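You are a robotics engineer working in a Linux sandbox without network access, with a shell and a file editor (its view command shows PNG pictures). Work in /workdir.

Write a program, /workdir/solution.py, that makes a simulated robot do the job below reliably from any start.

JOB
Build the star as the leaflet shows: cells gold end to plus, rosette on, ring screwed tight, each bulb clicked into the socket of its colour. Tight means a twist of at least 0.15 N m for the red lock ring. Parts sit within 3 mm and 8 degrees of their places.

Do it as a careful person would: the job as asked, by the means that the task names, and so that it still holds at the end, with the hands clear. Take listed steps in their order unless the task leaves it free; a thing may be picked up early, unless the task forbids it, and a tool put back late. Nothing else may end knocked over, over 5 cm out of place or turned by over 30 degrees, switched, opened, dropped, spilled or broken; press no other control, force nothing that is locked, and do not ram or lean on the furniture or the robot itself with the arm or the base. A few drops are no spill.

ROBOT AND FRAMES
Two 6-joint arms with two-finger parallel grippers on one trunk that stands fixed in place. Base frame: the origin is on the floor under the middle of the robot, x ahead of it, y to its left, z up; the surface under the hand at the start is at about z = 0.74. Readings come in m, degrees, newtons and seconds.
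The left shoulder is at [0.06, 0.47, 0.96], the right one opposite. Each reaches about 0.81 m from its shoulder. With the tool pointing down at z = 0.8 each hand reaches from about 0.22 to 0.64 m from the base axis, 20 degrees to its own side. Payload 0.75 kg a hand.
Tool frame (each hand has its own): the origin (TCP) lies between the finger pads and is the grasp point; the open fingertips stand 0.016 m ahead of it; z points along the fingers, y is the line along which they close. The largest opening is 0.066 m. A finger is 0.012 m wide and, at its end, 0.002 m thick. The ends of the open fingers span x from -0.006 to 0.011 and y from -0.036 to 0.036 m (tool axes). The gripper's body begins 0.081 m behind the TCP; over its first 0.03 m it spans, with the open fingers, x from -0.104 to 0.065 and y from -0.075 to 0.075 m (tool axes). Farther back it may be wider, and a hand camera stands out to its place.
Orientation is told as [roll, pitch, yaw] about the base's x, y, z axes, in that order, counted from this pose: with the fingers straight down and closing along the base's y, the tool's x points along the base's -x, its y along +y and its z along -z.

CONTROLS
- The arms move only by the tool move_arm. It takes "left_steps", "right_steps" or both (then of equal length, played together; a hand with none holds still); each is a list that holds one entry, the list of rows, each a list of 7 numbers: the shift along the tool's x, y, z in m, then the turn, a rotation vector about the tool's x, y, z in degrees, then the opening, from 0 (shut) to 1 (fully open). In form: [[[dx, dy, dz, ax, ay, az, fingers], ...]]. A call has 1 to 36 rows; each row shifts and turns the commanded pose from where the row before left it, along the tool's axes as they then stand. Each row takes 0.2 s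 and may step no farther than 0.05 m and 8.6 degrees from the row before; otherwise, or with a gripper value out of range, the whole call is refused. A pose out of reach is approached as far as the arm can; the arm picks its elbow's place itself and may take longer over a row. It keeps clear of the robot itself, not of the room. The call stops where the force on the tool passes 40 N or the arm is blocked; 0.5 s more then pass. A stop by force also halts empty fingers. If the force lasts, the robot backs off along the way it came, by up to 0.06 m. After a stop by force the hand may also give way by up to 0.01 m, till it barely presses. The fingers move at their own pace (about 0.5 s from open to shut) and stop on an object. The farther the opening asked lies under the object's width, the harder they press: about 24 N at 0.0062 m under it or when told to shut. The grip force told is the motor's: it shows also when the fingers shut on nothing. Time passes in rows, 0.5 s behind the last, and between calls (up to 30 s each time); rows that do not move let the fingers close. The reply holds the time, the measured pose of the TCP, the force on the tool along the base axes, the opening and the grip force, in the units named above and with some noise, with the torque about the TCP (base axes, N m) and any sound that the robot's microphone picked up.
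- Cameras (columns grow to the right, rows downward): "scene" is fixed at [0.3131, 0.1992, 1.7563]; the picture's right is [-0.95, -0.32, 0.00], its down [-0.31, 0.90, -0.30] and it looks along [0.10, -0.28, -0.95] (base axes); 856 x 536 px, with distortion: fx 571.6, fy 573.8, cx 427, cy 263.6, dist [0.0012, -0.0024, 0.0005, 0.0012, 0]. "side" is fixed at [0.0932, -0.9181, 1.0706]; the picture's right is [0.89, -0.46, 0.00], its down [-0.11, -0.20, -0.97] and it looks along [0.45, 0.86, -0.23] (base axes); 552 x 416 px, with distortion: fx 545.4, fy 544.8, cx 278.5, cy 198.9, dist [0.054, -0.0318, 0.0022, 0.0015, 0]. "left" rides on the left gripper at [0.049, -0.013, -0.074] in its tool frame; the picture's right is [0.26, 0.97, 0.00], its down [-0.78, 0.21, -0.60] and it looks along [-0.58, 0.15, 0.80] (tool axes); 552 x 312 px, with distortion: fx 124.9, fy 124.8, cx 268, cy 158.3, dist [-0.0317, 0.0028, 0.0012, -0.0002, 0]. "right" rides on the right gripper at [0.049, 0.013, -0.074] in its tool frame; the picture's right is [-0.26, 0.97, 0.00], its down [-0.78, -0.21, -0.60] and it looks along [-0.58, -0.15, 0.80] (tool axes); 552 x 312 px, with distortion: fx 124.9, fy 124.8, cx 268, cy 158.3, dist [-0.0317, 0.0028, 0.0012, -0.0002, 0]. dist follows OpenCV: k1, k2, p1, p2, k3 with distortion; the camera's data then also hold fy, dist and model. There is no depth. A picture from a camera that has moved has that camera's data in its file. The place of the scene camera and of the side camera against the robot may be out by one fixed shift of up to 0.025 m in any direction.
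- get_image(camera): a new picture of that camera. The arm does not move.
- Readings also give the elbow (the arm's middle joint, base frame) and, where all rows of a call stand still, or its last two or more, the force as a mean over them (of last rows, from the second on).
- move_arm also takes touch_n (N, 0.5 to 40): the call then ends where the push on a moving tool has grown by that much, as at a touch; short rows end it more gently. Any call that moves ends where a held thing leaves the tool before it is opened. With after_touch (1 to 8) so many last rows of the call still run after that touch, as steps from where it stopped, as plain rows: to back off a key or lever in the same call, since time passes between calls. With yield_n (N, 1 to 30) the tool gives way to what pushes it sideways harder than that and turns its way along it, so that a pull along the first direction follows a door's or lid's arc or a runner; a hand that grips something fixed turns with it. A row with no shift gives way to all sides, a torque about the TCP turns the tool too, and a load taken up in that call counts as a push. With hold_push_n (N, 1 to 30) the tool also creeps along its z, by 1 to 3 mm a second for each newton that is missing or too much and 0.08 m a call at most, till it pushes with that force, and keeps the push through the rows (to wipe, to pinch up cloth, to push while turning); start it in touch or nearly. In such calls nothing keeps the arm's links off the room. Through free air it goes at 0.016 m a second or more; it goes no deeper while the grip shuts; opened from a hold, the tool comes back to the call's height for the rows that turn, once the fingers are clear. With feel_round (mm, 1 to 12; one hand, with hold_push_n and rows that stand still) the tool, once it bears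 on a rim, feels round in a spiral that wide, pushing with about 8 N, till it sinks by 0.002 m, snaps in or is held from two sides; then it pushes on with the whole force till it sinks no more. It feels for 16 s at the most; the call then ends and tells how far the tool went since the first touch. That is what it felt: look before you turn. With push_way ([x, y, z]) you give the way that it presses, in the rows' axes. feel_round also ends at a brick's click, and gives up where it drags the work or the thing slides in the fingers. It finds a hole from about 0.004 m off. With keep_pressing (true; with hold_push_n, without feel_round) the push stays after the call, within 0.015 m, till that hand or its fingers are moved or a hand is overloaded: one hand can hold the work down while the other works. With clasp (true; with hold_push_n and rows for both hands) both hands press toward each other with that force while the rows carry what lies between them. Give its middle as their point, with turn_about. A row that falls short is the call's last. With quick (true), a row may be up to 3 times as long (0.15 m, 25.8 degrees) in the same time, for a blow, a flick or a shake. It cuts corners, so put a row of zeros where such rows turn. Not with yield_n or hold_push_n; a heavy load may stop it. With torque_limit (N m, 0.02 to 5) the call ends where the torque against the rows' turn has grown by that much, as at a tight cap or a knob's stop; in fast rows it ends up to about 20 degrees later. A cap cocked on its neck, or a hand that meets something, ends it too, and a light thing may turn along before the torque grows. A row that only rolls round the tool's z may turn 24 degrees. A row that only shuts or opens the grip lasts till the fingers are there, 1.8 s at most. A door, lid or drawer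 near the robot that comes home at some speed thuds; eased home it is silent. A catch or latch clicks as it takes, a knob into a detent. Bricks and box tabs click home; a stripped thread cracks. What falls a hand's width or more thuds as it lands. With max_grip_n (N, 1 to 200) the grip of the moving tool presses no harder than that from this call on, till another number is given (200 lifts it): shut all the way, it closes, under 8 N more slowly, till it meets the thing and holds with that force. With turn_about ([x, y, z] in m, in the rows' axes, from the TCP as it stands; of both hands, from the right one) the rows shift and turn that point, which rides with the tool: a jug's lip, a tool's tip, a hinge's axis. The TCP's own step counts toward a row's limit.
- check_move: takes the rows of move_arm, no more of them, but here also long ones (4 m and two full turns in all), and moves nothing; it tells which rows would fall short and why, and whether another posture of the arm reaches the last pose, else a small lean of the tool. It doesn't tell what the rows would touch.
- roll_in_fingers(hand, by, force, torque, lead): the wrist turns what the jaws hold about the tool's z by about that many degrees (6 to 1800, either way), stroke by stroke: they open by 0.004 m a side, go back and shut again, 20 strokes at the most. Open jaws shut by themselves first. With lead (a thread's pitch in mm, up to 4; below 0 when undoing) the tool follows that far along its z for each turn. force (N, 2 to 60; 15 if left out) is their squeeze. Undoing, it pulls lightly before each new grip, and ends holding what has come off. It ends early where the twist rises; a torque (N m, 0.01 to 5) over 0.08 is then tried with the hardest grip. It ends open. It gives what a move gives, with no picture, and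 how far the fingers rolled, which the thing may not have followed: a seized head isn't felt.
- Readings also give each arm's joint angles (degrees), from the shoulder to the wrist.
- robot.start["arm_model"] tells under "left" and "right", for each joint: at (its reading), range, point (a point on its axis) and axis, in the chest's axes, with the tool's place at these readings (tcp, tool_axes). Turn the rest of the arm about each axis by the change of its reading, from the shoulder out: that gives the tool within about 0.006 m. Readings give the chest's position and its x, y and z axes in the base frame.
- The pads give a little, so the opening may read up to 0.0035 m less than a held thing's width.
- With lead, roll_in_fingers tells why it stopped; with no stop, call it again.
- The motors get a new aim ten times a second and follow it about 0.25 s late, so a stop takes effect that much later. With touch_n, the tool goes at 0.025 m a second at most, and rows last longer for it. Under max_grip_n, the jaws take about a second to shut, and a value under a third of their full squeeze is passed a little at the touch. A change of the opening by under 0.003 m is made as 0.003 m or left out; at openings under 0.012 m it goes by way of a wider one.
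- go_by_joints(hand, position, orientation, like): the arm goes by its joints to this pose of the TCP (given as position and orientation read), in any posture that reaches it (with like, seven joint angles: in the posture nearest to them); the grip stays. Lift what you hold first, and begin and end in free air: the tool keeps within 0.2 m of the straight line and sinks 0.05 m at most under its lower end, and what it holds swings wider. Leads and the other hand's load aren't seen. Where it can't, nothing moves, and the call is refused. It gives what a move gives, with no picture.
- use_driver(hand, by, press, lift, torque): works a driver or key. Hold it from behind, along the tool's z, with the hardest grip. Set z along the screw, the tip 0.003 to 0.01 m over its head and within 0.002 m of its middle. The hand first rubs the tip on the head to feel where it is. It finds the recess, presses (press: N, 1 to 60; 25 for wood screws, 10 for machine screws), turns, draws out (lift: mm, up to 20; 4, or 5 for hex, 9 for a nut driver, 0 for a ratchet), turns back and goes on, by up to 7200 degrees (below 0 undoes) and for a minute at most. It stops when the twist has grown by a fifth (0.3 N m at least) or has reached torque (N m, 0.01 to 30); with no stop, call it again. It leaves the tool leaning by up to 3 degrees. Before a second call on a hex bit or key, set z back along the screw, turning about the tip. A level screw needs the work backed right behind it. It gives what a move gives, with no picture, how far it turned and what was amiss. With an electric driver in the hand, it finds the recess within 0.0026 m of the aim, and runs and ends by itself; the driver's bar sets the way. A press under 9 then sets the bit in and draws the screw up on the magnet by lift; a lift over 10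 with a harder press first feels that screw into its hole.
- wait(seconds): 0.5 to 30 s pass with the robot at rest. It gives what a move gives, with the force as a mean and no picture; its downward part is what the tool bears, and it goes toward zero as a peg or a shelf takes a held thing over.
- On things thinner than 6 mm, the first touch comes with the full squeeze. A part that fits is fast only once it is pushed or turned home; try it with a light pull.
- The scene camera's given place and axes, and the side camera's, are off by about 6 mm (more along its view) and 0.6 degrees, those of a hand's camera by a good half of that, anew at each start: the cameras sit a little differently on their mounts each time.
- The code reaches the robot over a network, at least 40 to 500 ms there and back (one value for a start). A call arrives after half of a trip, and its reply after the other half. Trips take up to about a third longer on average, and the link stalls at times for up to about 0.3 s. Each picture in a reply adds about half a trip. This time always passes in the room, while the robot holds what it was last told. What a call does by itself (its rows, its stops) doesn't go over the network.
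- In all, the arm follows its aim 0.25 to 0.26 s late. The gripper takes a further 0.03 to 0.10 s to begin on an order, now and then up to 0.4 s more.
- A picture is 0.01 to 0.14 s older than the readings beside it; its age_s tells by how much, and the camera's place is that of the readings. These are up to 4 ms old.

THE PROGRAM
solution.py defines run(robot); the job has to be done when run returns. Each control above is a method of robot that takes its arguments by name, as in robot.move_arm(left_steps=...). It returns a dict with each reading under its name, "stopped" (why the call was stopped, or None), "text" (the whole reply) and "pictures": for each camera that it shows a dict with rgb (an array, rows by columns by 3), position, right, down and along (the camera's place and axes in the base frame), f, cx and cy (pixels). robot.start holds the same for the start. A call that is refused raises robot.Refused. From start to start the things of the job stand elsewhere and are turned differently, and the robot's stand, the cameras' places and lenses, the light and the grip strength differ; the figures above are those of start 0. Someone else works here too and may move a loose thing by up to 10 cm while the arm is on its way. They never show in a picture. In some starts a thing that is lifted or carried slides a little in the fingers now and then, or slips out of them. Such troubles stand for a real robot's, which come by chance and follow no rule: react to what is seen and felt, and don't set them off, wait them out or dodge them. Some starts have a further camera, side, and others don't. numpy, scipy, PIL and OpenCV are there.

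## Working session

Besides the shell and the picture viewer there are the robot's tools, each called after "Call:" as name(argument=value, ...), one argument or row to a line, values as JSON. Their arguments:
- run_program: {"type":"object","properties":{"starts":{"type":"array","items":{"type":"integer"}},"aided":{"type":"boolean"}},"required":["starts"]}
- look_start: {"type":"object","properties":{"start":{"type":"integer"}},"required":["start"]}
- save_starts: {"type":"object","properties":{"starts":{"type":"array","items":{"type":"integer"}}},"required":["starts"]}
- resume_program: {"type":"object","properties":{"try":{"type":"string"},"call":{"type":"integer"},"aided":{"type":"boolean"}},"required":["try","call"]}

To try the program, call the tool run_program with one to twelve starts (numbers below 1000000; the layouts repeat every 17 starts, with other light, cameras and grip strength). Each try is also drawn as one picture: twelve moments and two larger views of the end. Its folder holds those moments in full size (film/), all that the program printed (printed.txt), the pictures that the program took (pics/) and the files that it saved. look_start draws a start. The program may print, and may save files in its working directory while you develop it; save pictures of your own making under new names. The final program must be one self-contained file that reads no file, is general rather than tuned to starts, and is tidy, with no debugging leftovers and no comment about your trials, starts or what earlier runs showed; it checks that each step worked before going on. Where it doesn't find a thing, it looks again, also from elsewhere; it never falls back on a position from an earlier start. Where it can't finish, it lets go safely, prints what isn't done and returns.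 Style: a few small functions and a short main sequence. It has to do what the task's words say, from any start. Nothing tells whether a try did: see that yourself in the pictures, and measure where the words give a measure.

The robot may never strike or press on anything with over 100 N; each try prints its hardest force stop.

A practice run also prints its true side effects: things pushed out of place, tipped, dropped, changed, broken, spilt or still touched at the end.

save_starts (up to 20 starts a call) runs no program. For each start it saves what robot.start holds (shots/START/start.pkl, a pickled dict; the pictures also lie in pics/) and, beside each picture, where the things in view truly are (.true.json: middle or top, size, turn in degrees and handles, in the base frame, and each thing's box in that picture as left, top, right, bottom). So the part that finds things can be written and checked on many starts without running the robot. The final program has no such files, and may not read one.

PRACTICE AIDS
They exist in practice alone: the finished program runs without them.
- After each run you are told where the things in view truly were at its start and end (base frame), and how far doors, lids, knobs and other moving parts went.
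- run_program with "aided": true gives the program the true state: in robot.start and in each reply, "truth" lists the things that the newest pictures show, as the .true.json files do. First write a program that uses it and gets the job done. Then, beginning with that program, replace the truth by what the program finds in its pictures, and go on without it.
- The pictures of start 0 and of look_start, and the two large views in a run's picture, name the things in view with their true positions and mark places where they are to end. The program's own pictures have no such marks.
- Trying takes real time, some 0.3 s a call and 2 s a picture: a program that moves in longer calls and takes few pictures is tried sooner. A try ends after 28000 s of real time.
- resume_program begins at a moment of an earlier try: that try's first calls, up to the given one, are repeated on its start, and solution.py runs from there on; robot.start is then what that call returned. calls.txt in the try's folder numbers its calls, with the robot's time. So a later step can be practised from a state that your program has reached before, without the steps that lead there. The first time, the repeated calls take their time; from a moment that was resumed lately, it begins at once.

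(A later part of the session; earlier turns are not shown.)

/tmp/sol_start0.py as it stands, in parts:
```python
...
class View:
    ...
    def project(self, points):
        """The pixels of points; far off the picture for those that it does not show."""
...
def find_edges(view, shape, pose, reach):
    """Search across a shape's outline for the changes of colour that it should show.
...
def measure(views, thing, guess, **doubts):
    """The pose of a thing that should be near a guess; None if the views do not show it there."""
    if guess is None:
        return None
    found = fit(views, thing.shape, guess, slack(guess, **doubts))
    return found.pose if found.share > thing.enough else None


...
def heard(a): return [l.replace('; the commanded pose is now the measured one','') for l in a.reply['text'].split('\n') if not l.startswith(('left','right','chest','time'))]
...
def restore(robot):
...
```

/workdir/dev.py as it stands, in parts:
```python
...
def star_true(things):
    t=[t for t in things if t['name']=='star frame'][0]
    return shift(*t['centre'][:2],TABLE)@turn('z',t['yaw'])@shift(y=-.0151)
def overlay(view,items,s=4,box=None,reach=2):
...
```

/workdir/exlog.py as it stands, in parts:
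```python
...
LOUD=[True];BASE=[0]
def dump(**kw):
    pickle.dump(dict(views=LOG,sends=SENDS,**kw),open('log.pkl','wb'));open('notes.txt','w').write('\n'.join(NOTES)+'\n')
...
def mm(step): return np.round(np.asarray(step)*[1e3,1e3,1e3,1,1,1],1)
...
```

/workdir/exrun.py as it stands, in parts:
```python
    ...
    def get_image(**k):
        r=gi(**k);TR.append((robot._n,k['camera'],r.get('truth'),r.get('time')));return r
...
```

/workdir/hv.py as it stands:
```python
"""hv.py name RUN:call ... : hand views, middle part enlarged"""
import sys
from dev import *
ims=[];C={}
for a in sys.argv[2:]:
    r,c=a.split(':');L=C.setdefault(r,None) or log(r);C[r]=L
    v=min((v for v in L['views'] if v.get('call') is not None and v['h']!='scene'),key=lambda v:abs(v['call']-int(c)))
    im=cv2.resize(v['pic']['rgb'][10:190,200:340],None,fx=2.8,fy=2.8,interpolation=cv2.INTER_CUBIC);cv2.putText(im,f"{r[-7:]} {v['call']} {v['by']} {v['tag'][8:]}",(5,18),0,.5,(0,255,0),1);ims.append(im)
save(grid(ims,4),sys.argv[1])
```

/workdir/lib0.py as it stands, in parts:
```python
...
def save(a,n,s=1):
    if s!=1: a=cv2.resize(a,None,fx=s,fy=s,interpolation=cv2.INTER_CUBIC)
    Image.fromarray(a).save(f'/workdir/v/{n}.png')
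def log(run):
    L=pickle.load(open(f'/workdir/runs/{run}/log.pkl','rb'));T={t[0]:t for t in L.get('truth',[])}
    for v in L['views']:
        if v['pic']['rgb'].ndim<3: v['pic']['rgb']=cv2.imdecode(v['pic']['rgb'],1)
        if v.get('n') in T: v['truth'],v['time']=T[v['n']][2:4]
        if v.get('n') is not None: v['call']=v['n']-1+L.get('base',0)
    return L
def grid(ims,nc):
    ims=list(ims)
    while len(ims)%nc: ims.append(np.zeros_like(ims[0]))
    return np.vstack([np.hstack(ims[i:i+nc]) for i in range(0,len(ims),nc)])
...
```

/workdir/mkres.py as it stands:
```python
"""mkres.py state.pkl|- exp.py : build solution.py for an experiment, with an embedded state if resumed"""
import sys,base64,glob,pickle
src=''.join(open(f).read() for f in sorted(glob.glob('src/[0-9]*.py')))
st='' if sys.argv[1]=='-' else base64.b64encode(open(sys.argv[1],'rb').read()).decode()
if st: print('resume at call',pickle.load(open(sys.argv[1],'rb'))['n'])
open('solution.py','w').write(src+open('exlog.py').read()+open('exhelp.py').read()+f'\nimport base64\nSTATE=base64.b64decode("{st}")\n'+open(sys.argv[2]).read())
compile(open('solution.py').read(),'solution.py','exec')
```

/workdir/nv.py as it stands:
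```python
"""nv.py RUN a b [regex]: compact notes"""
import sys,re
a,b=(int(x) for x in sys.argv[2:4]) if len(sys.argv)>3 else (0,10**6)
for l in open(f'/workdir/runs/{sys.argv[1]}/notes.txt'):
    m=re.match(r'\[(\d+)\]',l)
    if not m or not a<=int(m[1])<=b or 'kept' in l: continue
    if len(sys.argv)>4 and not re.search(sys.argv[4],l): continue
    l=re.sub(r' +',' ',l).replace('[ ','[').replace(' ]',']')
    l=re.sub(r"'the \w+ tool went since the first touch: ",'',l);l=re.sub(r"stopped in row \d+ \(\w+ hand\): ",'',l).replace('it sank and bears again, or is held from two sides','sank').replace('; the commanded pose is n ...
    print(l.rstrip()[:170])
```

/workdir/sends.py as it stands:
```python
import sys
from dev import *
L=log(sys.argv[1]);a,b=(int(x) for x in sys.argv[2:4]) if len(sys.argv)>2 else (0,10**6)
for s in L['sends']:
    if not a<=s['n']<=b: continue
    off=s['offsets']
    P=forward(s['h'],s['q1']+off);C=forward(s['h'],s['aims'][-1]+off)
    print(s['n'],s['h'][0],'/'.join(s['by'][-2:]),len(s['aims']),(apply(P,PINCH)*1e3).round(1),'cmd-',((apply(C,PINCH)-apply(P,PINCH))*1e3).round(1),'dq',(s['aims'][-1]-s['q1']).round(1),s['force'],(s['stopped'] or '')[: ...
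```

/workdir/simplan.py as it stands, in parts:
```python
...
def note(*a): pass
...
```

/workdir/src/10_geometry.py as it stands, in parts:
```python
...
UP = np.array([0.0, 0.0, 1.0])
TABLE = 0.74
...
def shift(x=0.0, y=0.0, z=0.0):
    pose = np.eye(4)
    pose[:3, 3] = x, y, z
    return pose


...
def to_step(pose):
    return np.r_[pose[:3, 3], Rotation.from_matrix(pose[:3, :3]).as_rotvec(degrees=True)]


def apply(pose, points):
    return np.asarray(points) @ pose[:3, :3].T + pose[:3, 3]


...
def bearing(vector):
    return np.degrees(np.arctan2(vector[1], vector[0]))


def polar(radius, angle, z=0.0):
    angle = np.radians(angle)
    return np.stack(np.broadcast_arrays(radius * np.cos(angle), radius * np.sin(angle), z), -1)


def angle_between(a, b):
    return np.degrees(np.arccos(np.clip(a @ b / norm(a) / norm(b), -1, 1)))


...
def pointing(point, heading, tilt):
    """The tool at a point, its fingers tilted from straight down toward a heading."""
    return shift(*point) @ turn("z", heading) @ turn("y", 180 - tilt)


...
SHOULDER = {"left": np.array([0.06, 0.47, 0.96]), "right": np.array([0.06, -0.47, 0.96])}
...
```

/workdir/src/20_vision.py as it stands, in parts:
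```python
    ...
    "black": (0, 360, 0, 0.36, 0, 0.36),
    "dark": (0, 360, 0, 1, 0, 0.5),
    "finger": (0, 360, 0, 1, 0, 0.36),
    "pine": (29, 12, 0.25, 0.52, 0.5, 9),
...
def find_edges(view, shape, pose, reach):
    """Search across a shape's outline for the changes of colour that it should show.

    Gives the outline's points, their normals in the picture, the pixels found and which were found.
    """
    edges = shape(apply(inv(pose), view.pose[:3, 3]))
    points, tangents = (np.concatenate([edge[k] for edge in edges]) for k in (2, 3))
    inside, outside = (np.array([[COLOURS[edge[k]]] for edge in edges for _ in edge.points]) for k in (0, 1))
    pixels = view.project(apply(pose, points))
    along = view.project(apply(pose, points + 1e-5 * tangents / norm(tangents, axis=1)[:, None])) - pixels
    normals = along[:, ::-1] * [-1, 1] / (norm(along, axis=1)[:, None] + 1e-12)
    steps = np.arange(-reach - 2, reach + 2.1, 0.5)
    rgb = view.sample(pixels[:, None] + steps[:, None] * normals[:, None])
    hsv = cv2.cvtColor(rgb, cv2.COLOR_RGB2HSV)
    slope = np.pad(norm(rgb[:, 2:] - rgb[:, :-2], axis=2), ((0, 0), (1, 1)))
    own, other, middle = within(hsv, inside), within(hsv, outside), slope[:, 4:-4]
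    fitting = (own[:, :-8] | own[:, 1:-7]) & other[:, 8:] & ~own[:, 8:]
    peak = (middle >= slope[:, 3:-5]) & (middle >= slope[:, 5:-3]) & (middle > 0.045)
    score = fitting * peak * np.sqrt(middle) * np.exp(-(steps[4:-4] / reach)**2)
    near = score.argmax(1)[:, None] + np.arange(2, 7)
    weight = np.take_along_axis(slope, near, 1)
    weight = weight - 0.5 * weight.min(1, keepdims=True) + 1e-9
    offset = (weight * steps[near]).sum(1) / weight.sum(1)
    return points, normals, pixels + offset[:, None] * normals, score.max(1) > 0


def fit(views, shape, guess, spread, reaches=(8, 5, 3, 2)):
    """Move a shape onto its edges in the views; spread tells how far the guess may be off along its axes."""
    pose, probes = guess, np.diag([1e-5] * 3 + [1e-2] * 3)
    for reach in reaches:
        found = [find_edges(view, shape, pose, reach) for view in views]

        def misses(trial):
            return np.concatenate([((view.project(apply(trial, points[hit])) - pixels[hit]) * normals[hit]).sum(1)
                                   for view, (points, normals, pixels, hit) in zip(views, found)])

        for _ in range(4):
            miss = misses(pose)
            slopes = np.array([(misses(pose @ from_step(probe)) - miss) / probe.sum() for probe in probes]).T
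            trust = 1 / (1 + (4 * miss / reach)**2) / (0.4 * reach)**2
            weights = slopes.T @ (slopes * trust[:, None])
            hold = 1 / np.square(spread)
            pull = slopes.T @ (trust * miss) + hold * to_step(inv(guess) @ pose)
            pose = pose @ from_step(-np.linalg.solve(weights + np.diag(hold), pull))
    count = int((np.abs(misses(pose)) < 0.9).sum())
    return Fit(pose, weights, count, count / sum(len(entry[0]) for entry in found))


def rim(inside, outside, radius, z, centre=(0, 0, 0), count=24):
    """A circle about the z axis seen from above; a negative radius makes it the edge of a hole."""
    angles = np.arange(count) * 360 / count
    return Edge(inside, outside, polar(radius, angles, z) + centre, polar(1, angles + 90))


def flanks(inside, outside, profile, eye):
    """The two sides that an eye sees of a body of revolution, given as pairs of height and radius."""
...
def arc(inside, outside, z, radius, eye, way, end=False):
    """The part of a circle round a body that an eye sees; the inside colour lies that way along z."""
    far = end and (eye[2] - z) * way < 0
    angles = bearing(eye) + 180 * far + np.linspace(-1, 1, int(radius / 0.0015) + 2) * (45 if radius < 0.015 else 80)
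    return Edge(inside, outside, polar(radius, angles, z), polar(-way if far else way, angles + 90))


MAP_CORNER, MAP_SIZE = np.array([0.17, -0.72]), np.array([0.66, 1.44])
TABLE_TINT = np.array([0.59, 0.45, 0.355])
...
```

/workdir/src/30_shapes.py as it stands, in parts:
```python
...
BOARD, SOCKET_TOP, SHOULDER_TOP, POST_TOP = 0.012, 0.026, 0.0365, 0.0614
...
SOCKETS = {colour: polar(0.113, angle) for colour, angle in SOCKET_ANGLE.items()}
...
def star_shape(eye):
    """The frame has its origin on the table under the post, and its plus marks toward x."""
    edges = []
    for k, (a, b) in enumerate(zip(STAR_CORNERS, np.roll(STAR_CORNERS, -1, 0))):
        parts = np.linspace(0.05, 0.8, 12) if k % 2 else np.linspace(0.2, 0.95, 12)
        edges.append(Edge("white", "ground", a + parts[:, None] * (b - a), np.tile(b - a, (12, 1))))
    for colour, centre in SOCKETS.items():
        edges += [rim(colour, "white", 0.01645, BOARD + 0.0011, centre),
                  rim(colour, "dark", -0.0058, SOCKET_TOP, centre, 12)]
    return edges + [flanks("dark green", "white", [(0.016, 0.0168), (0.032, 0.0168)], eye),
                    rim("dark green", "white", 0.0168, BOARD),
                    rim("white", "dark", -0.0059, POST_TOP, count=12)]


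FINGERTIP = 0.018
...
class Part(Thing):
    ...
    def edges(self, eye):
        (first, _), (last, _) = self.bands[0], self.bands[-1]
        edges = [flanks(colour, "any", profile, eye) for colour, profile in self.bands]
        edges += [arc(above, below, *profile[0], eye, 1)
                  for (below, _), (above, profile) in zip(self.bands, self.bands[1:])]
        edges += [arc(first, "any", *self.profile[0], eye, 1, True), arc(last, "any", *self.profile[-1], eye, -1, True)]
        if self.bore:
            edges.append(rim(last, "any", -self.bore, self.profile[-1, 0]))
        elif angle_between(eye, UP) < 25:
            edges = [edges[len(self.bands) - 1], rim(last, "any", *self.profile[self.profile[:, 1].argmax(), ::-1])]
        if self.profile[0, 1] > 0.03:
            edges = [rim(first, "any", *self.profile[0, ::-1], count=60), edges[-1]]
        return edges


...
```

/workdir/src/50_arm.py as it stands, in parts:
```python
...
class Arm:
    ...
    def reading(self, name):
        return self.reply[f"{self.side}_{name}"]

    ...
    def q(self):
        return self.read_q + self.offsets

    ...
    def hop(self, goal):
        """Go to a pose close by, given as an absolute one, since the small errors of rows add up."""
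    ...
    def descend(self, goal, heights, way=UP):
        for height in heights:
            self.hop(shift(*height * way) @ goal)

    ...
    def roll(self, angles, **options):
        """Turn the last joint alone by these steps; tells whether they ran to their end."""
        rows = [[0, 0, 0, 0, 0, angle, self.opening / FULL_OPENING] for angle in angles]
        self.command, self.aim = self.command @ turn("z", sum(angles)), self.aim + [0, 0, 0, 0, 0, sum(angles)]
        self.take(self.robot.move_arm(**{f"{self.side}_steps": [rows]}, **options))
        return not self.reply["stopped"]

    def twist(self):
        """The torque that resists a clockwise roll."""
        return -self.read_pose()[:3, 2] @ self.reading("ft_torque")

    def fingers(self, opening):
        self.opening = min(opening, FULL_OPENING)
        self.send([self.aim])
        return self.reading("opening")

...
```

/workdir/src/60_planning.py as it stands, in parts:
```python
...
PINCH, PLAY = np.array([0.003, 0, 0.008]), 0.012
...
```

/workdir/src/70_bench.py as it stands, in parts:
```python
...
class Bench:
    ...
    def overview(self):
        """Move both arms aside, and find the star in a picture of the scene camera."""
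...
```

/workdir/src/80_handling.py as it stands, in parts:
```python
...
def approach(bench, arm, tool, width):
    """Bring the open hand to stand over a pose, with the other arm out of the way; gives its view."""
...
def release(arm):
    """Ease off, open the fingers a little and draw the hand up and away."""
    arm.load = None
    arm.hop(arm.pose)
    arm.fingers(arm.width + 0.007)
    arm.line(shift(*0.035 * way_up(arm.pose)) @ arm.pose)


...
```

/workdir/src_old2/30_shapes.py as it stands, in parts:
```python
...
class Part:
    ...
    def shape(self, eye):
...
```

```bash
cd /workdir && python3 sends.py 034_start3 166 197 | cut -c1-150; python3 - <<'E'
from dev import *
for s in range(4):
  L=log(f'034_start{s}')
  for v in L['views']:
    if v['tag'].startswith('tighten') or v['tag'].startswith('install white') and v['h']=='scene':
        T=v['truth'];print(s,v['call'],v['h'],[(t['name'][:4],t['centre'],t['yaw']) for t in T if t['name'] in('star frame','red lock ring','gold rosette')])
        if v['tag'][0]=='i':break
E
```

```text
166 l tighten/descend 1 [410.1   1.9 821.9] cmd- [ 1.4 -0.7  3.2] dq [ 0.1  0.  -0.7 -0.2  0.4 -0. ] [3.4, -2.8, 4.6]  0.9
167 l tighten/descend 1 [408.9   2.  811.5] cmd- [ 1.4 -1.8  4.6] dq [-0.  -0.5  0.   0.1 -0.3  0.3] [0.4, 0.3, 3.1]  0.8
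168 l tighten/fingers 1 [408.6   2.5 808.6] cmd- [ 1.7 -2.3  7.5] dq [-0.  -0.4 -0.7  0.1  0.3 -0.1] [-13.5, 18.8, -0.1]  1.5
170 l attempt/tighten 1 [412.1   4.8 806.3] cmd- [ 3.7 -4.7 18.8] dq [ 0.  -1.6 -0.5  0.   0.  -0.2] [5.9, -6.7, 1.6]  0.8
171 l tighten/fingers 1 [412.3   4.4 806.3] cmd- [ 3.4 -4.2 18.8] dq [ 0.  -1.6 -0.5  0.   0.2 -0.2] [3.9, -6.1, -0.6]  1.0
173 l attempt/tighten 1 [409.4   0.9 805.8] cmd- [ 3.3 -3.9 19.6] dq [ 0.  -1.7 -0.5  0.1  0.3  0.3] [10.2, -13.9, 0.6]  0.8
174 l tighten/fingers 1 [408.4   1.3 805.4] cmd- [ 4.2 -4.3 19.9] dq [ 0.  -1.6 -0.6  0.1  0.2 -0.1] [11.1, -17.1, 3.3]  1.5
176 l attempt/tighten 1 [416.8   0.4 802.8] cmd- [ 4.  -4.9 19.1] dq [ 0.  -1.6 -0.4  0.  -0.1 -0.1] [7.6, -10.3, 1.7]  0.9
177 l tighten/fingers 1 [417.4   0.1 803. ] cmd- [ 3.4 -4.6 18.9] dq [-0.  -1.6 -0.5  0.   0.2 -0.1] [6.7, -9.0, -0.1]  1.0
179 l attempt/tighten 1 [414.4  -2.8 803.6] cmd- [ 3.7 -4.8 20.5] dq [-0.  -1.6 -0.7  0.1  0.3  0.1] [4.7, -6.6, -0.2]  0.8
180 l tighten/fingers 1 [413.3  -3.5 803.6] cmd- [ 4.9 -4.1 20.5] dq [ 0.1 -1.6 -0.7  0.1  0.3  0.1] [-5.6, 5.4, 0.3]  1.5
182 l attempt/tighten 1 [422.9  -5.5 800. ] cmd- [ 3.8 -4.9 19.6] dq [-0.  -1.6 -0.4  0.1 -0.  -0.2] [7.9, -9.7, 1.7]  0.8
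183 l tighten/fingers 1 [423.2  -6.  800. ] cmd- [ 3.5 -4.5 19.6] dq [-0.  -1.6 -0.4  0.1  0.2 -0.2] [7.2, -10.6, -0.4]  1.0
185 l attempt/tighten 1 [420.2  -8.9 800.8] cmd- [ 3.6 -4.6 19.6] dq [-0.  -1.7 -0.4  0.1  0.1  0.2] [6.9, -9.6, 0.5]  0.8
186 l tighten/fingers 1 [419.2  -9.7 800.4] cmd- [ 4.7 -3.7 20. ] dq [ 0.1 -1.7 -0.5  0.2  0.2  0.1] [8.6, -11.2, 0.6]  1.6
194 l tighten/release 1 [427.5 -10.9 799.3] cmd- [ 4.2 -5.  20. ] dq [-0.  -1.6 -0.5  0.1 -0.1 -0.1] [8.4, -10.4, 1.6]  0.8
195 l release/fingers 1 [428.8 -10.9 800.1] cmd- [ 2.9 -5.  19.3] dq [-0.1 -1.6 -0.5 -0.   0.1 -0.1] [6.0, -9.1, -0.1]  1.0
196 l line/follow 5 [427.6 -10.8 834.7] cmd- [ 3.4 -7.3 36.7] dq [-0.2 -3.2 -0.5  0.1 -0.  -0.3] [0.8, 0.0, -5.6]  1.6
197 l travel/follow 25 [249.1 598.8 993.9] cmd- [-2.   0.6  3.9] dq [ 0.5 -1.5  0.4 -0.1 -0.4  0.2] [9.0, 4.5, 3.0]  5.9
0 190 scene [('star', [0.403, 0.004, 0.771], 152.0), ('gold', [0.41, 0.016, 0.783], -15.0), ('red ', [0.41, 0.016, 0.806], 127.0)]
0 193 left [('star', [0.403, 0.004, 0.771], 152.0), ('gold', [0.41, 0.016, 0.783], -15.0), ('red ', [0.41, 0.016, 0.806], 127.0)]
0 243 scene [('star', [0.419, -0.014, 0.771], 147.0), ('gold', [0.428, -0.002, 0.783], -104.0), ('red ', [0.427, -0.002, 0.796], 111.0)]
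1 205 scene [('star', [0.418, 0.032, 0.771], -66.0), ('gold', [0.405, 0.026, 0.783], -67.0), ('red ', [0.405, 0.026, 0.806], -103.0)]
1 208 left [('star', [0.418, 0.032, 0.771], -66.0), ('gold', [0.405, 0.026, 0.783], -67.0), ('red ', [0.405, 0.026, 0.806], -103.0)]
1 240 scene [('star', [0.426, 0.02, 0.771], -68.0), ('gold', [0.413, 0.015, 0.783], -70.0), ('red ', [0.413, 0.015, 0.796], -117.0)]
2 158 scene [('star', [0.401, -0.009, 0.771], 161.0), ('gold', [0.406, 0.005, 0.783], -141.0), ('red ', [0.405, 0.005, 0.805], -16.0)]
2 161 left [('star', [0.401, -0.009, 0.771], 161.0), ('gold', [0.406, 0.005, 0.783], -141.0), ('red ', [0.405, 0.005, 0.805], -16.0)]
2 198 scene [('star', [0.416, -0.026, 0.771], 152.0), ('gold', [0.423, -0.013, 0.783], -150.0), ('red ', [0.423, -0.013, 0.796], -30.0)]
3 162 scene [('star', [0.406, -0.009, 0.771], 156.0), ('gold', [0.412, 0.003, 0.783], -65.0), ('red ', [0.412, 0.004, 0.805], -126.0)]
3 165 left [('star', [0.406, -0.009, 0.771], 156.0), ('gold', [0.412, 0.003, 0.783], -65.0), ('red ', [0.412, 0.004, 0.805], -126.0)]
3 199 scene [('star', [0.424, -0.029, 0.771], 149.0), ('gold', [0.43, -0.017, 0.783], 163.0), ('red ', [0.431, -0.017, 0.797], -11.0)]
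```

```bash
cd /workdir && cat > e21.py <<'E'
def run(robot):
    b,S=restore(robot);LOUD[0]=False
    try: body(b,robot)
    finally: dump()
def body(bench,robot):
    star, ring = bench.star, bench.ring
    bench.overview()
    post = star.pose[:3, 3] + (POST_TOP + FINGERTIP) * UP
    arm = min(bench.arms, key=lambda arm: norm(post - SHOULDER[arm.side]))
    heading = bearing(post - SHOULDER[arm.side]) + 135
    view = approach(bench, arm, pointing(post, heading, 0), ring.width)
    pose = measure([view], star, star.pose, level=0.006, height=0.003, dip=0.5)
    seen = measure([view], ring, shift(z=0.005) @ pose @ ring.seat, level=0.001, height=0.006)
    arm.descend(pointing([*pose[:2, 3], seen[2, 3] + 0.005 + FINGERTIP], heading, 0), (0.022, 0.009, 0))
    def way():
        w=-UP-0.35*polar(1,heading-135);return (arm.command[:3,:3].T@(w/norm(w))).tolist()
    def tr():
        T=robot.get_image(camera='scene')['truth'];return [(t['name'][:4],t['centre'],t['yaw']) for t in T if t['name'] in('star frame','red lock ring','gold rosette')]
    for _ in range(9):
        arm.fingers(0)
        free = arm.roll([10] * 27, hold_push_n=4, torque_limit=0.1,push_way=way())
        note('  stroke', mm(to_step(arm.pose))[:3], arm.q[5].round(), round(arm.twist(), 2), round(arm.aim[5]-arm.read_q[5],2),heard(arm),tr())
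        for k in range(0 if free else 60):
            arm.roll([1.5, 1, 0, 0], hold_push_n=18,push_way=way())
            d=arm.aim[5]-arm.read_q[5]
            note('  twist', mm(to_step(arm.pose))[:3], arm.q[5].round(1), round(arm.twist(), 2),round(d,2), arm.reading('force'), heard(arm),tr() if k%3==0 else '')
            if d>8 or 'crack' in arm.reply['text'] or k>45: note(tr());return release(arm)
            if arm.read_q[5]>160: break
        arm.hop(arm.pose)
        arm.fingers(ring.width + PLAY)
        arm.roll([(-135 - arm.read_q[5]) / 14] * 14)
        arm.hop(arm.pose)
E
python3 mkres.py runs/034_start3/k7.pkl e21.py
```

```text
resume at call 160
```

Call:
resume_program(
  try="034_start3",
  call=160,
  aided=true,
)

```text
start 3: the program ran to its end; ended at 498 s after 106 calls; force stops 0; side effects: none; picture: runs/035_start3/film.png
truly, at the start (base frame, m): star frame middle [0.461, -0.05, 0.771], turned 173.0 degrees; gold rosette middle [0.699, 0.26, 0.746], turned 61.0 degrees; green bulb middle [0.358, -0.336, 0.751], turned 20.0 degrees; white bulb middle [0.655, -0.263, 0.751], turned -73.0 degrees; red bulb middle [0.318, -0.426, 0.751], turned -65.0 degrees; orange bulb middle [0.635, -0.356, 0.751], turned -164.0 degrees; blue bulb middle [0.472, -0.518, 0.751], turned 113.0 degrees; yellow bulb middle [0.419, -0.352, 0.751], turned 169.0 degrees; penlight cell middle [0.363, 0.227, 0.747], turned 113.0 degrees; penlight cell middle [0.457, 0.185, 0.753], turned -122.0 degrees; red lock ring middle [0.504, 0.316, 0.746], turned 176.0 degrees; bulb holder middle [0.51, -0.35, 0.749], turned -90.0 degrees; cell rest middle [0.437, 0.197, 0.744], turned -122.0 degrees
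truly, at the end (base frame, m): star frame middle [0.439, -0.013, 0.771], turned 151.0 degrees; gold rosette middle [0.446, -0.001, 0.783], turned -78.0 degrees; green bulb middle [0.358, -0.336, 0.751], turned 20.0 degrees; white bulb middle [0.655, -0.263, 0.751], turned -73.0 degrees; red bulb middle [0.318, -0.426, 0.751], turned -65.0 degrees; orange bulb middle [0.635, -0.356, 0.751], turned -164.0 degrees; blue bulb middle [0.472, -0.518, 0.751], turned 113.0 degrees; yellow bulb middle [0.419, -0.352, 0.751], turned 169.0 degrees; penlight cell middle [0.465, 0.034, 0.765], turned 151.0 degrees; penlight cell middle [0.426, -0.036, 0.765], turned 151.0 degrees; red lock ring middle [0.446, -0.001, 0.796], turned -148.0 degrees; cell rest middle [0.436, 0.198, 0.744], turned -122.0 degrees; bulb holder middle [0.51, -0.35, 0.749], turned -90.0 degrees; leaflet middle [0.851, -0.08, 0.873], turned -96.0 degrees
```

```bash
cd /workdir && python3 nv.py 035_start3 | sed "s/('star', \[[^]]*\], /S/; s/('gold', \[[^]]*\], /G/; s/('red ', \[[^,]*, [^,]*, /R/" | cut -c1-140
```

```text
[171] stroke [408.7 5.7 815.2] 135.0 0.08 0.47 [] [S156.0), G-65.0), R0.803], -35.0)
[178] stroke [410.2 5.3 814.1] 139.0 0.05 0.22 [] [S156.0), G-65.0), R0.801], 58.0)]
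[185] stroke [414.1 3.7 811.4] 138.0 0.03 0.21 [] [S155.0), G-66.0), R0.799], 151.0)]
[192] stroke [417.1 2.7 808.] 139.0 0.05 -0.22 [] [S155.0), G-67.0), R0.797], -119.0
[199] stroke [416.1 1.9 807.9] -122.0 -0.18 0.0 ['the torque grew by the amount asked'] [S155.0), G-65.0), ('
[201] twist [416.1 2.2 807.7] -121.5 0.13 2.16 [9.3, -12.5, 16.4] [] [S155.0), G-65.0), R
[202] twist [416. 2.1 807.8] -119.5 0.32 2.66 [7.6, -10.8, 19.1] []
[203] twist [416. 2.1 807.9] -118.1 0.51 3.7 [3.7, -4.7, 21.2] []
[205] twist [415.8 1.9 808.] -115.4 0.55 3.51 [6.8, -9.7, 21.7] [] [S155.0), G-66.0), R0.
[206] twist [415.9 1.9 808.1] -113.2 0.56 3.8 [1.8, -2.6, 21.8] []
[207] twist [415.6 1.7 808.2] -110.9 0.65 4.0 [-1.3, 2.2, 19.5] []
[209] twist [415.4 1.4 808.3] -108.4 0.71 4.06 [-1.5, 1.3, 21.2] [] [S155.0), G-68.0), R0
[210] twist [415.1 0.9 808.3] -106.3 0.76 4.48 [0.5, -2.9, 22.0] []
[211] twist [414.5 0.6 808.3] -103.7 0.72 4.39 [2.0, -5.2, 21.9] []
[213] twist [414.1 0. 808.5] -101.1 0.72 4.2 [5.6, -10.6, 22.6] [] [S155.0), G-69.0), R0.
[214] twist [413.3 -0.4 808.5] -97.5 0.46 3.18 [0.7, -4.9, 23.2] []
[215] twist [412.4 -0.8 808.4] -94.7 0.34 2.85 [-3.0, -1.1, 20.8] []
[217] twist [411.6 -1.1 808.2] -92.0 0.31 2.68 [2.8, -9.0, 23.2] [] [S155.0), G-70.0), R0
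[218] twist [410.7 -1.2 808.3] -89.9 0.36 3.07 [-0.8, -4.2, 22.4] []
[219] twist [409.9 -1.7 808.4] -87.6 0.47 3.26 [-9.1, 5.5, 19.9] []
[221] twist [409.4 -1.9 808.3] -85.4 0.57 3.56 [-4.4, 0.1, 23.8] [] [S155.0), G-71.0), R0
[222] twist [408.4 -2. 808.3] -82.3 0.37 2.98 [-5.4, 1.1, 24.0] []
[223] twist [406.6 -1.8 808.3] -78.2 0.05 1.37 [-14.5, 12.2, 19.7] []
[225] twist [406.1 -1.9 808.2] -76.8 0.24 2.49 [-10.8, 8.2, 24.1] [] [S155.0), G-71.0), R
[226] twist [405.5 -1.4 808.] -74.1 0.16 2.26 [-13.6, 9.9, 22.7] []
[227] twist [405. -1.3 807.7] -72.4 0.4 3.09 [-13.2, 10.2, 23.7] []
[229] twist [403.8 -1.2 807.6] -70.0 0.39 3.18 [-15.8, 13.3, 20.8] [] [S155.0), G-71.0), ('red ', [0.42, 0.0,
[230] twist [403.3 -1.1 807.5] -67.5 0.5 3.17 [-18.8, 15.9, 21.9] []
[231] twist [404. -1.4 807.6] -65.7 0.65 3.89 [-21.0, 19.4, 20.1] []
[233] twist [404.1 -1.2 807.5] -64.4 0.88 5.09 [-15.6, 12.7, 19.9] [] [S154.0), G-73.0), ('red ', [0.422, -0.
[234] twist [405.2 -1.4 807.2] -59.3 0.22 2.41 [-8.5, 1.7, 22.0] []
[235] twist [404.5 -1.3 807.1] -56.7 0.26 2.39 [-14.7, 11.2, 20.3] []
[237] twist [404.2 -1.2 807.1] -55.0 0.41 3.18 [-18.5, 16.2, 22.7] [] [S153.0), G-74.0), ('red ', [0.426, -
[238] twist [404.4 -1.4 807.] -52.1 0.37 2.76 [-15.1, 11.9, 19.9] []
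[239] twist [405.3 -2.8 802.2] -48.2 -0.03 0.0 [1.5, -1.5, -2.5] ['the held thing left the tool']
[241] twist [404.3 -1.9 796.6] -46.6 0.03 0.82 [7.2, -9.7, 10.6] [] [S152.0), G-76.0), ('red ', [0.435, -0
[242] twist [404.1 -2. 796.6] -43.8 0.05 0.61 [1.8, -3.3, 17.9] []
[243] twist [404.1 -2.4 796.7] -41.4 0.1 0.69 [3.4, -6.9, 20.3] []
[245] twist [403.8 -2.7 796.4] -38.9 0.07 0.62 [1.3, -3.7, 21.3] [] [S152.0), G-76.0), ('red ', [0.435, -0
[246] twist [403.6 -3.1 796.5] -36.8 0.2 1.1 [-4.2, 4.7, 19.3] []
[247] twist [403.9 -3.4 796.8] -34.4 0.25 1.2 [3.6, -4.9, 22.0] []
[249] twist [403.8 -3.5 796.8] -32.7 0.35 2.0 [2.0, -6.6, 22.5] [] [S152.0), G-76.0), ('red ', [0.436, -0.
[250] twist [403.6 -3.4 796.8] -30.5 0.46 2.29 [0.6, -5.2, 23.2] []
[251] twist [403.4 -3.3 796.9] -28.4 0.6 2.7 [-3.6, 3.6, 21.4] []
[253] twist [402.9 -2.9 796.7] -25.9 0.6 2.62 [-8.8, 9.6, 19.9] [] [S152.0), G-77.0), ('red ', [0.436, -0.
[254] twist [402.5 -3. 796.8] -22.2 0.33 1.51 [-9.2, 10.2, 20.4] []
[255] twist [402.5 -3.4 796.9] -19.4 0.24 1.19 [-2.9, 2.0, 23.7] []
[257] twist [402.4 -3.6 797.] -17.2 0.29 1.42 [-6.1, 4.7, 20.8] [] [S152.0), G-77.0), ('red ', [0.436, -0.
[258] twist [402.1 -3.8 797.] -14.3 0.24 1.11 [-4.7, 3.2, 20.9] []
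[259] twist [401.7 -4.2 797.] -11.9 0.21 1.21 [1.0, -5.1, 22.3] []
[261] twist [401.3 -4.6 797.1] -8.7 0.1 0.48 [-1.6, -3.1, 21.4] [] [S152.0), G-77.0), ('red ', [0.436, -0.
[262] twist [401.3 -4.9 797.1] -6.5 0.06 0.81 [-2.0, -2.1, 22.1] []
[263] [S152.0), G-77.0), R0.796], -147.0)]
```

```bash
cd /workdir
cp -r src src_old4 && python3 - <<'E'
import re
p='/workdir/src/20_vision.py';s=open(p).read()
s=s.replace('''    "dark": (0, 360, 0, 1, 0, 0.5),
''','''    "hole": (0, 360, 0, 1, 0, 9),
''')
s=s.replace('''    Gives the outline's points, their normals in the picture, the pixels found and which were found.
''','''    Gives the outline's points that are in view, their normals in the picture, the pixels found and which were found.
''')
s=s.replace('''    fitting = (own[:, :-8] | own[:, 1:-7]) & other[:, 8:] & ~own[:, 8:]
''','''    hole = np.array([[edge.outside == "hole"] for edge in edges for _ in edge.points])
    beyond = np.where(hole, hsv[:, 8:, 2] < 0.8 * hsv[:, :-8, 2], other[:, 8:] & ~own[:, 8:])
    fitting = (own[:, :-8] | own[:, 1:-7]) & beyond
''')
s=s.replace('''    return points, normals, pixels + offset[:, None] * normals, score.max(1) > 0
''','''    shown = np.all((pixels > 2) & (pixels < np.array(view.rgb.shape[1::-1]) - 3), 1)
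    return points[shown], normals[shown], (pixels + offset[:, None] * normals)[shown], score.max(1)[shown] > 0
''')
s=s.replace("count / sum(len(entry[0]) for entry in found))","count / max(20, sum(len(entry[0]) for entry in found)))")
s=s.replace('''MAP_CORNER, MAP_SIZE =''','''def unhidden(edge, profile, eye):
    """The part of an edge that a body of revolution does not hide from an eye."""
    way = eye - edge.points
    ray = edge.points + np.arange(0.001, 0.05, 0.002)[:, None, None] * way / norm(way, axis=1)[:, None]
    clear = (norm(ray[..., :2], axis=2) > np.interp(ray[..., 2], *np.transpose(profile), 0, 0) - 0.0004).all(0)
    return edge._replace(points=edge.points[clear], tangents=edge.tangents[clear])


MAP_CORNER, MAP_SIZE =''')
open(p,'w').write(s)
p='/workdir/src/30_shapes.py';s=open(p).read()
s=s.replace('"dark", -','"hole", -')
s=s.replace('''        if self.bore:
            edges.append(rim(last, "any", -self.bore, self.profile[-1, 0]))
        elif angle_between(eye, UP) < 25:
            edges = [edges[len(self.bands) - 1], rim(last, "any", *self.profile[self.profile[:, 1].argmax(), ::-1])]
''','''        if self.bore:
            edges.append(rim(last, "any", -self.bore, self.profile[-1, 0]))
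        elif angle_between(eye, UP) < 25:
            edges = [edges[len(self.bands) - 1], rim(last, "any", *self.profile[self.profile[:, 1].argmax(), ::-1])]
        else:
            edges = [unhidden(edge, self.profile, eye) for edge in edges]
''')
open(p,'w').write(s)
E
cat > ev.py <<'E'
"""collect hand views of bulbs with truth"""
from dev import *
def bulb_views(runs,by):
    for r in runs:
        L=log(r)
        for v in L['views']:
            if v['h']!='scene' and v.get('by') in by and v['tag'].endswith('bulb') and v.get('truth'):
                nm=v['tag'].split(' ',1)[1];b=[t for t in v['truth'] if t['name']==nm]
                if b: yield r,v,nm,b[0]
RUNS=[f'034_start{k}' for k in range(4)]
E
cat > t.py <<'E'
from ev import *
ims=[]
for r,v,nm,t in bulb_views(RUNS,('line_up',)):
    if nm.startswith('white') or len(ims)>=8 or t['tilt']>4: continue
    V=view(v);col=nm.split()[0];S=star_true(v['truth']);c=apply(S,SOCKETS[col])
    sh=lambda eye:[rim(col,'white',.01645,BOARD+.0011),rim(col,'hole',-.0058,SOCKET_TOP,count=16),flanks(col,'any',[(.016,.0092),(.026,.0092)],eye),arc(col,'any',SOCKET_TOP,.0092,eye,-1,True)]
    f=fit([V],sh,shift(*c),(.006,.006,.003,.5,.5,.01),(12,8,5,3,2))
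    print(r,v['call'],nm,round(f.share,2),mm(to_step(inv(shift(*c))@f.pose)))
    ims.append(overlay(V,[(sh,f.pose)],6,(64,64)))
save(grid(ims,4),'a')
E
python3 t.py
```

```text
034_start0 282 green bulb 0.61 [-6.77 -7.2   0.87  0.14 -0.05  0.  ]
034_start0 303 blue bulb 0.46 [-4.91 -6.01  1.56  0.   -0.14  0.  ]
034_start0 438 red bulb 0.55 [-5.69 -4.62  0.47  0.06  0.09  0.  ]
034_start1 287 red bulb 0.54 [-5.53  0.91  0.34  0.18 -0.06 -0.  ]
034_start1 330 red bulb 0.61 [-5.36  1.15  0.4   0.14 -0.07  0.  ]
034_start1 337 red bulb 0.66 [-5.37  0.65  1.21  0.15 -0.06 -0.  ]
034_start1 391 yellow bulb 0.41 [-4.11  0.3   2.38 -0.01 -0.11 -0.  ]
034_start1 545 green bulb 0.52 [-4.17  1.3   1.22  0.08  0.04 -0.  ]
```

View /workdir/v/a.png

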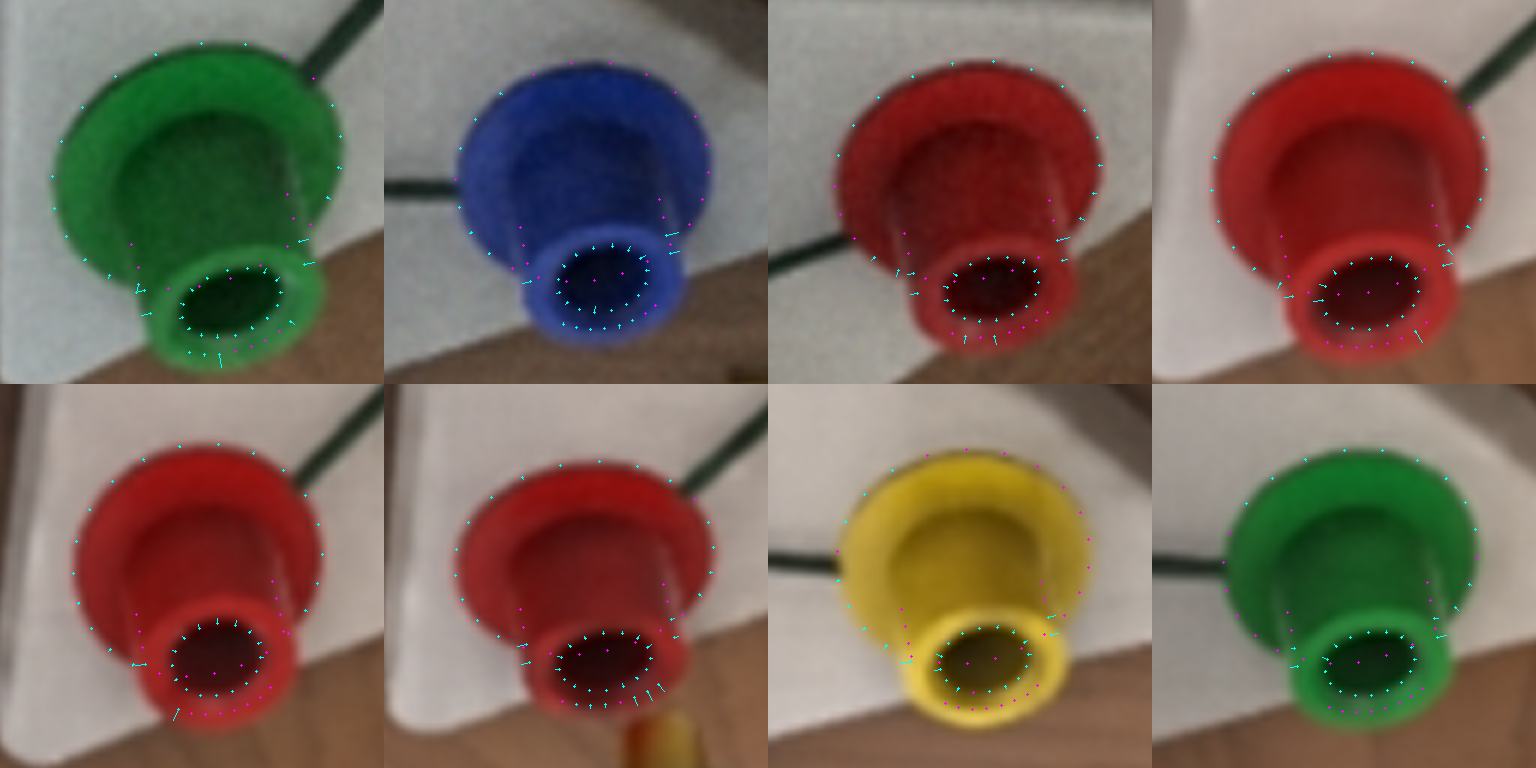

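```bash
cd /workdir && cat >> ev.py <<'E'
def residual(V,sh,pose,reach=2):
    P,N,U,hit=find_edges(V,sh,pose,reach);m=((V.project(apply(pose,P))-U)*N).sum(1)
    return np.where(hit,m,np.nan)
def tune(make,p0,items,steps,rounds=4):
    """items: (view, key, pose, spread)"""
    p=np.array(p0,float);poses=[it[2] for it in items]
    def cost(p,upd=False):
        c=0;n=0
        for k,(V,key,g,sp) in enumerate(items):
            sh=make(p,key);f=fit([V],sh,poses[k] if not upd else g,sp,(2,) if not upd else (10,6,4,2,2));m=residual(V,sh,f.pose)
            if upd: poses[k]=f.pose
            m=m[~np.isnan(m)];c+=np.minimum(m**2,.8**2).sum();n+=len(m)
        return c/n
    for r in range(rounds):
        c0=cost(p,True)
        for k,s in enumerate(steps):
            c0=cost(p);e=np.eye(len(p))[k]*s;a,b=cost(p-e),cost(p+e);cur=a+b-2*c0
            p=p+e*np.clip((a-b)/(2*cur) if cur>0 else np.sign(a-b),-2,2)
        print(r,round(cost(p)**.5,3),(p*1e3).round(2),flush=True)
    return p,poses
E
cat > t.py <<'E'
from ev import *
def make(p,col):
    fr,fz,br,tz,hr=p
    return lambda eye:[unhidden(rim(col,'any',fr,fz,count=30),[(0.014,br),(tz,br)],eye),rim(col,'hole',-hr,tz,count=16),rim(col,'any',br,tz,count=24)]
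items=[]
for r,v,nm,t in bulb_views(RUNS,('line_up',)):
    if nm.startswith('white'): continue
    V=view(v);col=nm.split()[0];S=star_true(v['truth']);c=apply(S,SOCKETS[col])
    f=fit([V],make([.01645,.0131,.0103,.026,.0058],col),shift(*c),(.008,.008,.003,.5,.5,.01),(14,8,5,3,2))
    if f.share>.5: items.append((V,col,f.pose,(.006,.006,.003,.5,.5,.01)))
print(len(items))
p,poses=tune(make,[.01645,.0131,.0103,.026,.0058],items,[1e-9,3e-4,2e-4,3e-4,2e-4])
save(grid([overlay(V,[(make(p,c),q)],6,(64,64)) for (V,c,_,_),q in list(zip(items,poses))[::2][:8]],4),'a')
print(np.array([q[2,3] for q in poses])*1e3)
E
python3 t.py
```

```text
23
0 0.43 [16.45 13.63 10.46 26.05  5.96]
1 0.425 [16.45 13.64 10.71 26.08  5.92]
2 0.426 [16.45 13.61 10.77 26.06  5.94]
3 0.421 [16.45 13.59 10.72 26.01  5.94]
[741.33 742.2  742.1  742.19 741.26 740.59 740.72 741.1  740.47 740.95 743.59 743.67 739.81 741.99 742.13 741.96 742.31 742.12 742.13 740.31 739.09 739.47 740.75]
```

View /workdir/v/a.png

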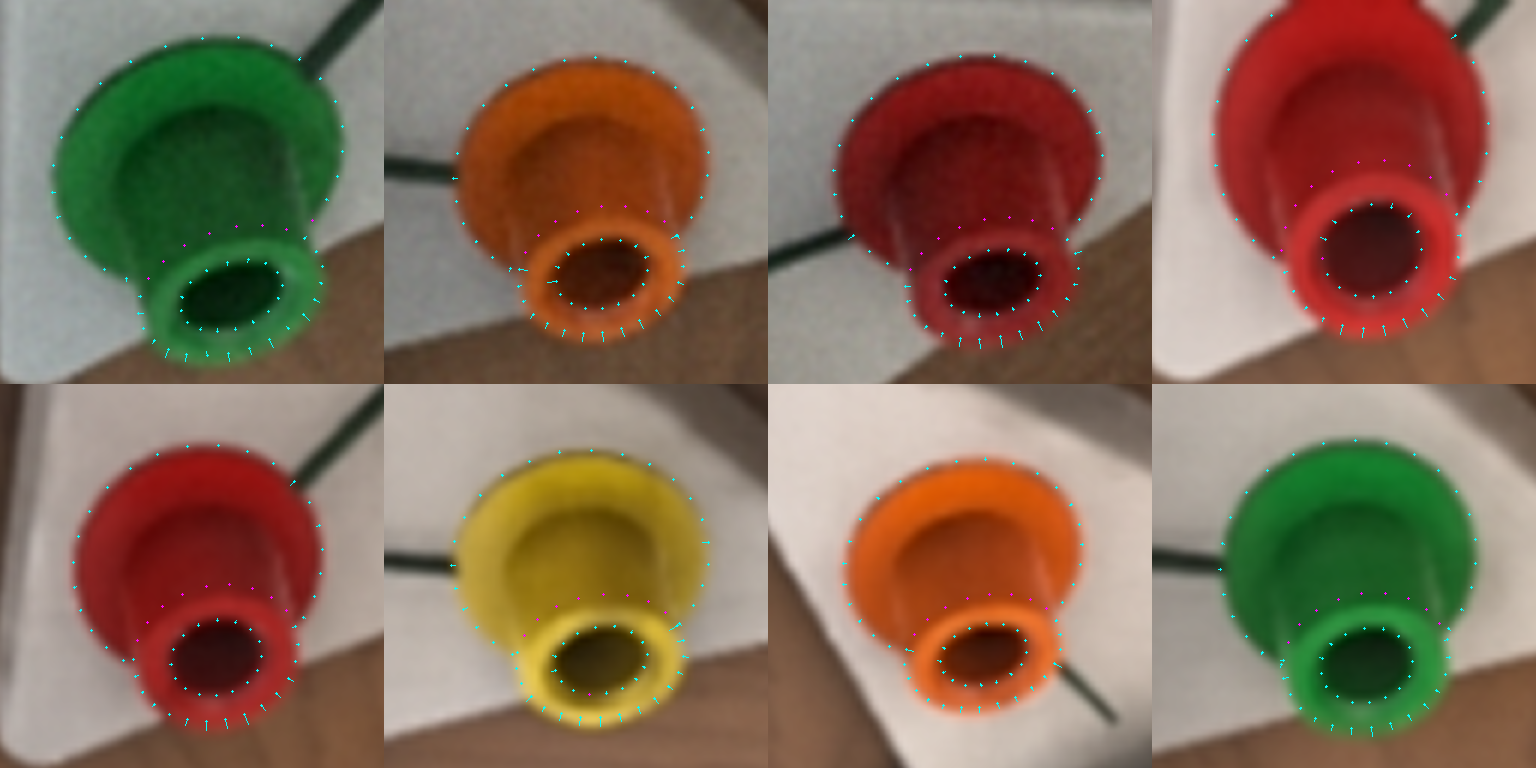

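```bash
cd /workdir && cat > t.py <<'E'
from ev import *
def make(p,col):
    fr,fz,br,tz,hr,hz=p
    return lambda eye:[unhidden(rim(col,'any',fr,fz,count=30),[(0.014,br),(tz,br)],eye),rim(col,'hole',-hr,hz,count=16),rim(col,'any',br,tz,count=24)]
items=[];p0=[.01645,.0135,.0102,.028,.0059,.0265]
for r,v,nm,t in bulb_views(RUNS,('line_up',)):
    if nm.startswith('white'): continue
    V=view(v);col=nm.split()[0];S=star_true(v['truth']);c=apply(S,SOCKETS[col])
    f=fit([V],make(p0,col),shift(*c),(.008,.008,.003,.5,.5,.01),(14,8,5,3,2))
    if f.share>.5: items.append((V,col,f.pose,(.006,.006,.003,.5,.5,.01)))
p,poses=tune(make,p0,items,[1e-9,3e-4,2e-4,3e-4,2e-4,3e-4],3)
ims=[overlay(V,[(make(p,c),q)],4,(96,96)) for (V,c,_,_),q in list(zip(items,poses))[::4][:4]]
def make2(p,_):
    rr,tz,pr,hr,hz,bz=p
    return lambda eye:[rim('red','any',rr,tz,count=40),flanks('red','any',[(bz,rr),(tz,rr)],eye),arc('red','any',bz,rr,eye,1,True),rim('red','any',-pr,tz,count=24),rim('white','hole',-hr,hz,count=16)]
items=[];p0=[.0202,.0625,.0125,.0059,.0614,.0495]
for r,v,nm,t in bulb_views(RUNS,('line_up',)):
    if not nm.startswith('white'): continue
    V=view(v);c=[t for t in v['truth'] if t['name']=='red lock ring'][0]['centre'][:2]
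    f=fit([V],make2(p0,0),shift(*c,TABLE),(.008,.008,.003,.5,.5,.01),(14,8,5,3,2));print(r,v['call'],round(f.share,2),mm(to_step(inv(shift(*c,TABLE))@f.pose)))
    if f.share>.5: items.append((V,0,f.pose,(.006,.006,.003,.5,.5,.01)))
p,poses=tune(make2,p0,items,[1e-9,1e-9,2e-4,2e-4,3e-4,3e-4],3)
ims+=[overlay(V,[(make2(p,c),q)],4,(96,96)) for (V,c,_,_),q in list(zip(items,poses))[:4]]
save(grid(ims,4),'a')
E
python3 t.py
```

```text
0 0.297 [16.45 14.1  10.53 27.8   5.97 26.5 ]
1 0.29 [16.45 14.07 10.48 27.91  5.98 26.49]
2 0.292 [16.45 14.1  10.43 27.94  5.98 26.51]
034_start0 254 0.76 [-5.33 -5.51  0.44  0.08 -0.06 -0.  ]
034_start1 259 0.71 [-4.15  2.34  0.29 -0.03 -0.08 -0.  ]
034_start1 266 0.58 [-3.77  2.22  0.33  0.06 -0.22 -0.  ]
034_start2 210 0.67 [ 2.75 -1.34 -0.55 -0.04 -0.21  0.  ]
0 0.306 [20.2  62.5  12.79  6.07 61.09 49.49]
1 0.298 [20.2  62.5  12.76  6.05 61.16 49.79]
2 0.299 [20.2  62.5  12.73  6.04 61.16 49.74]
```

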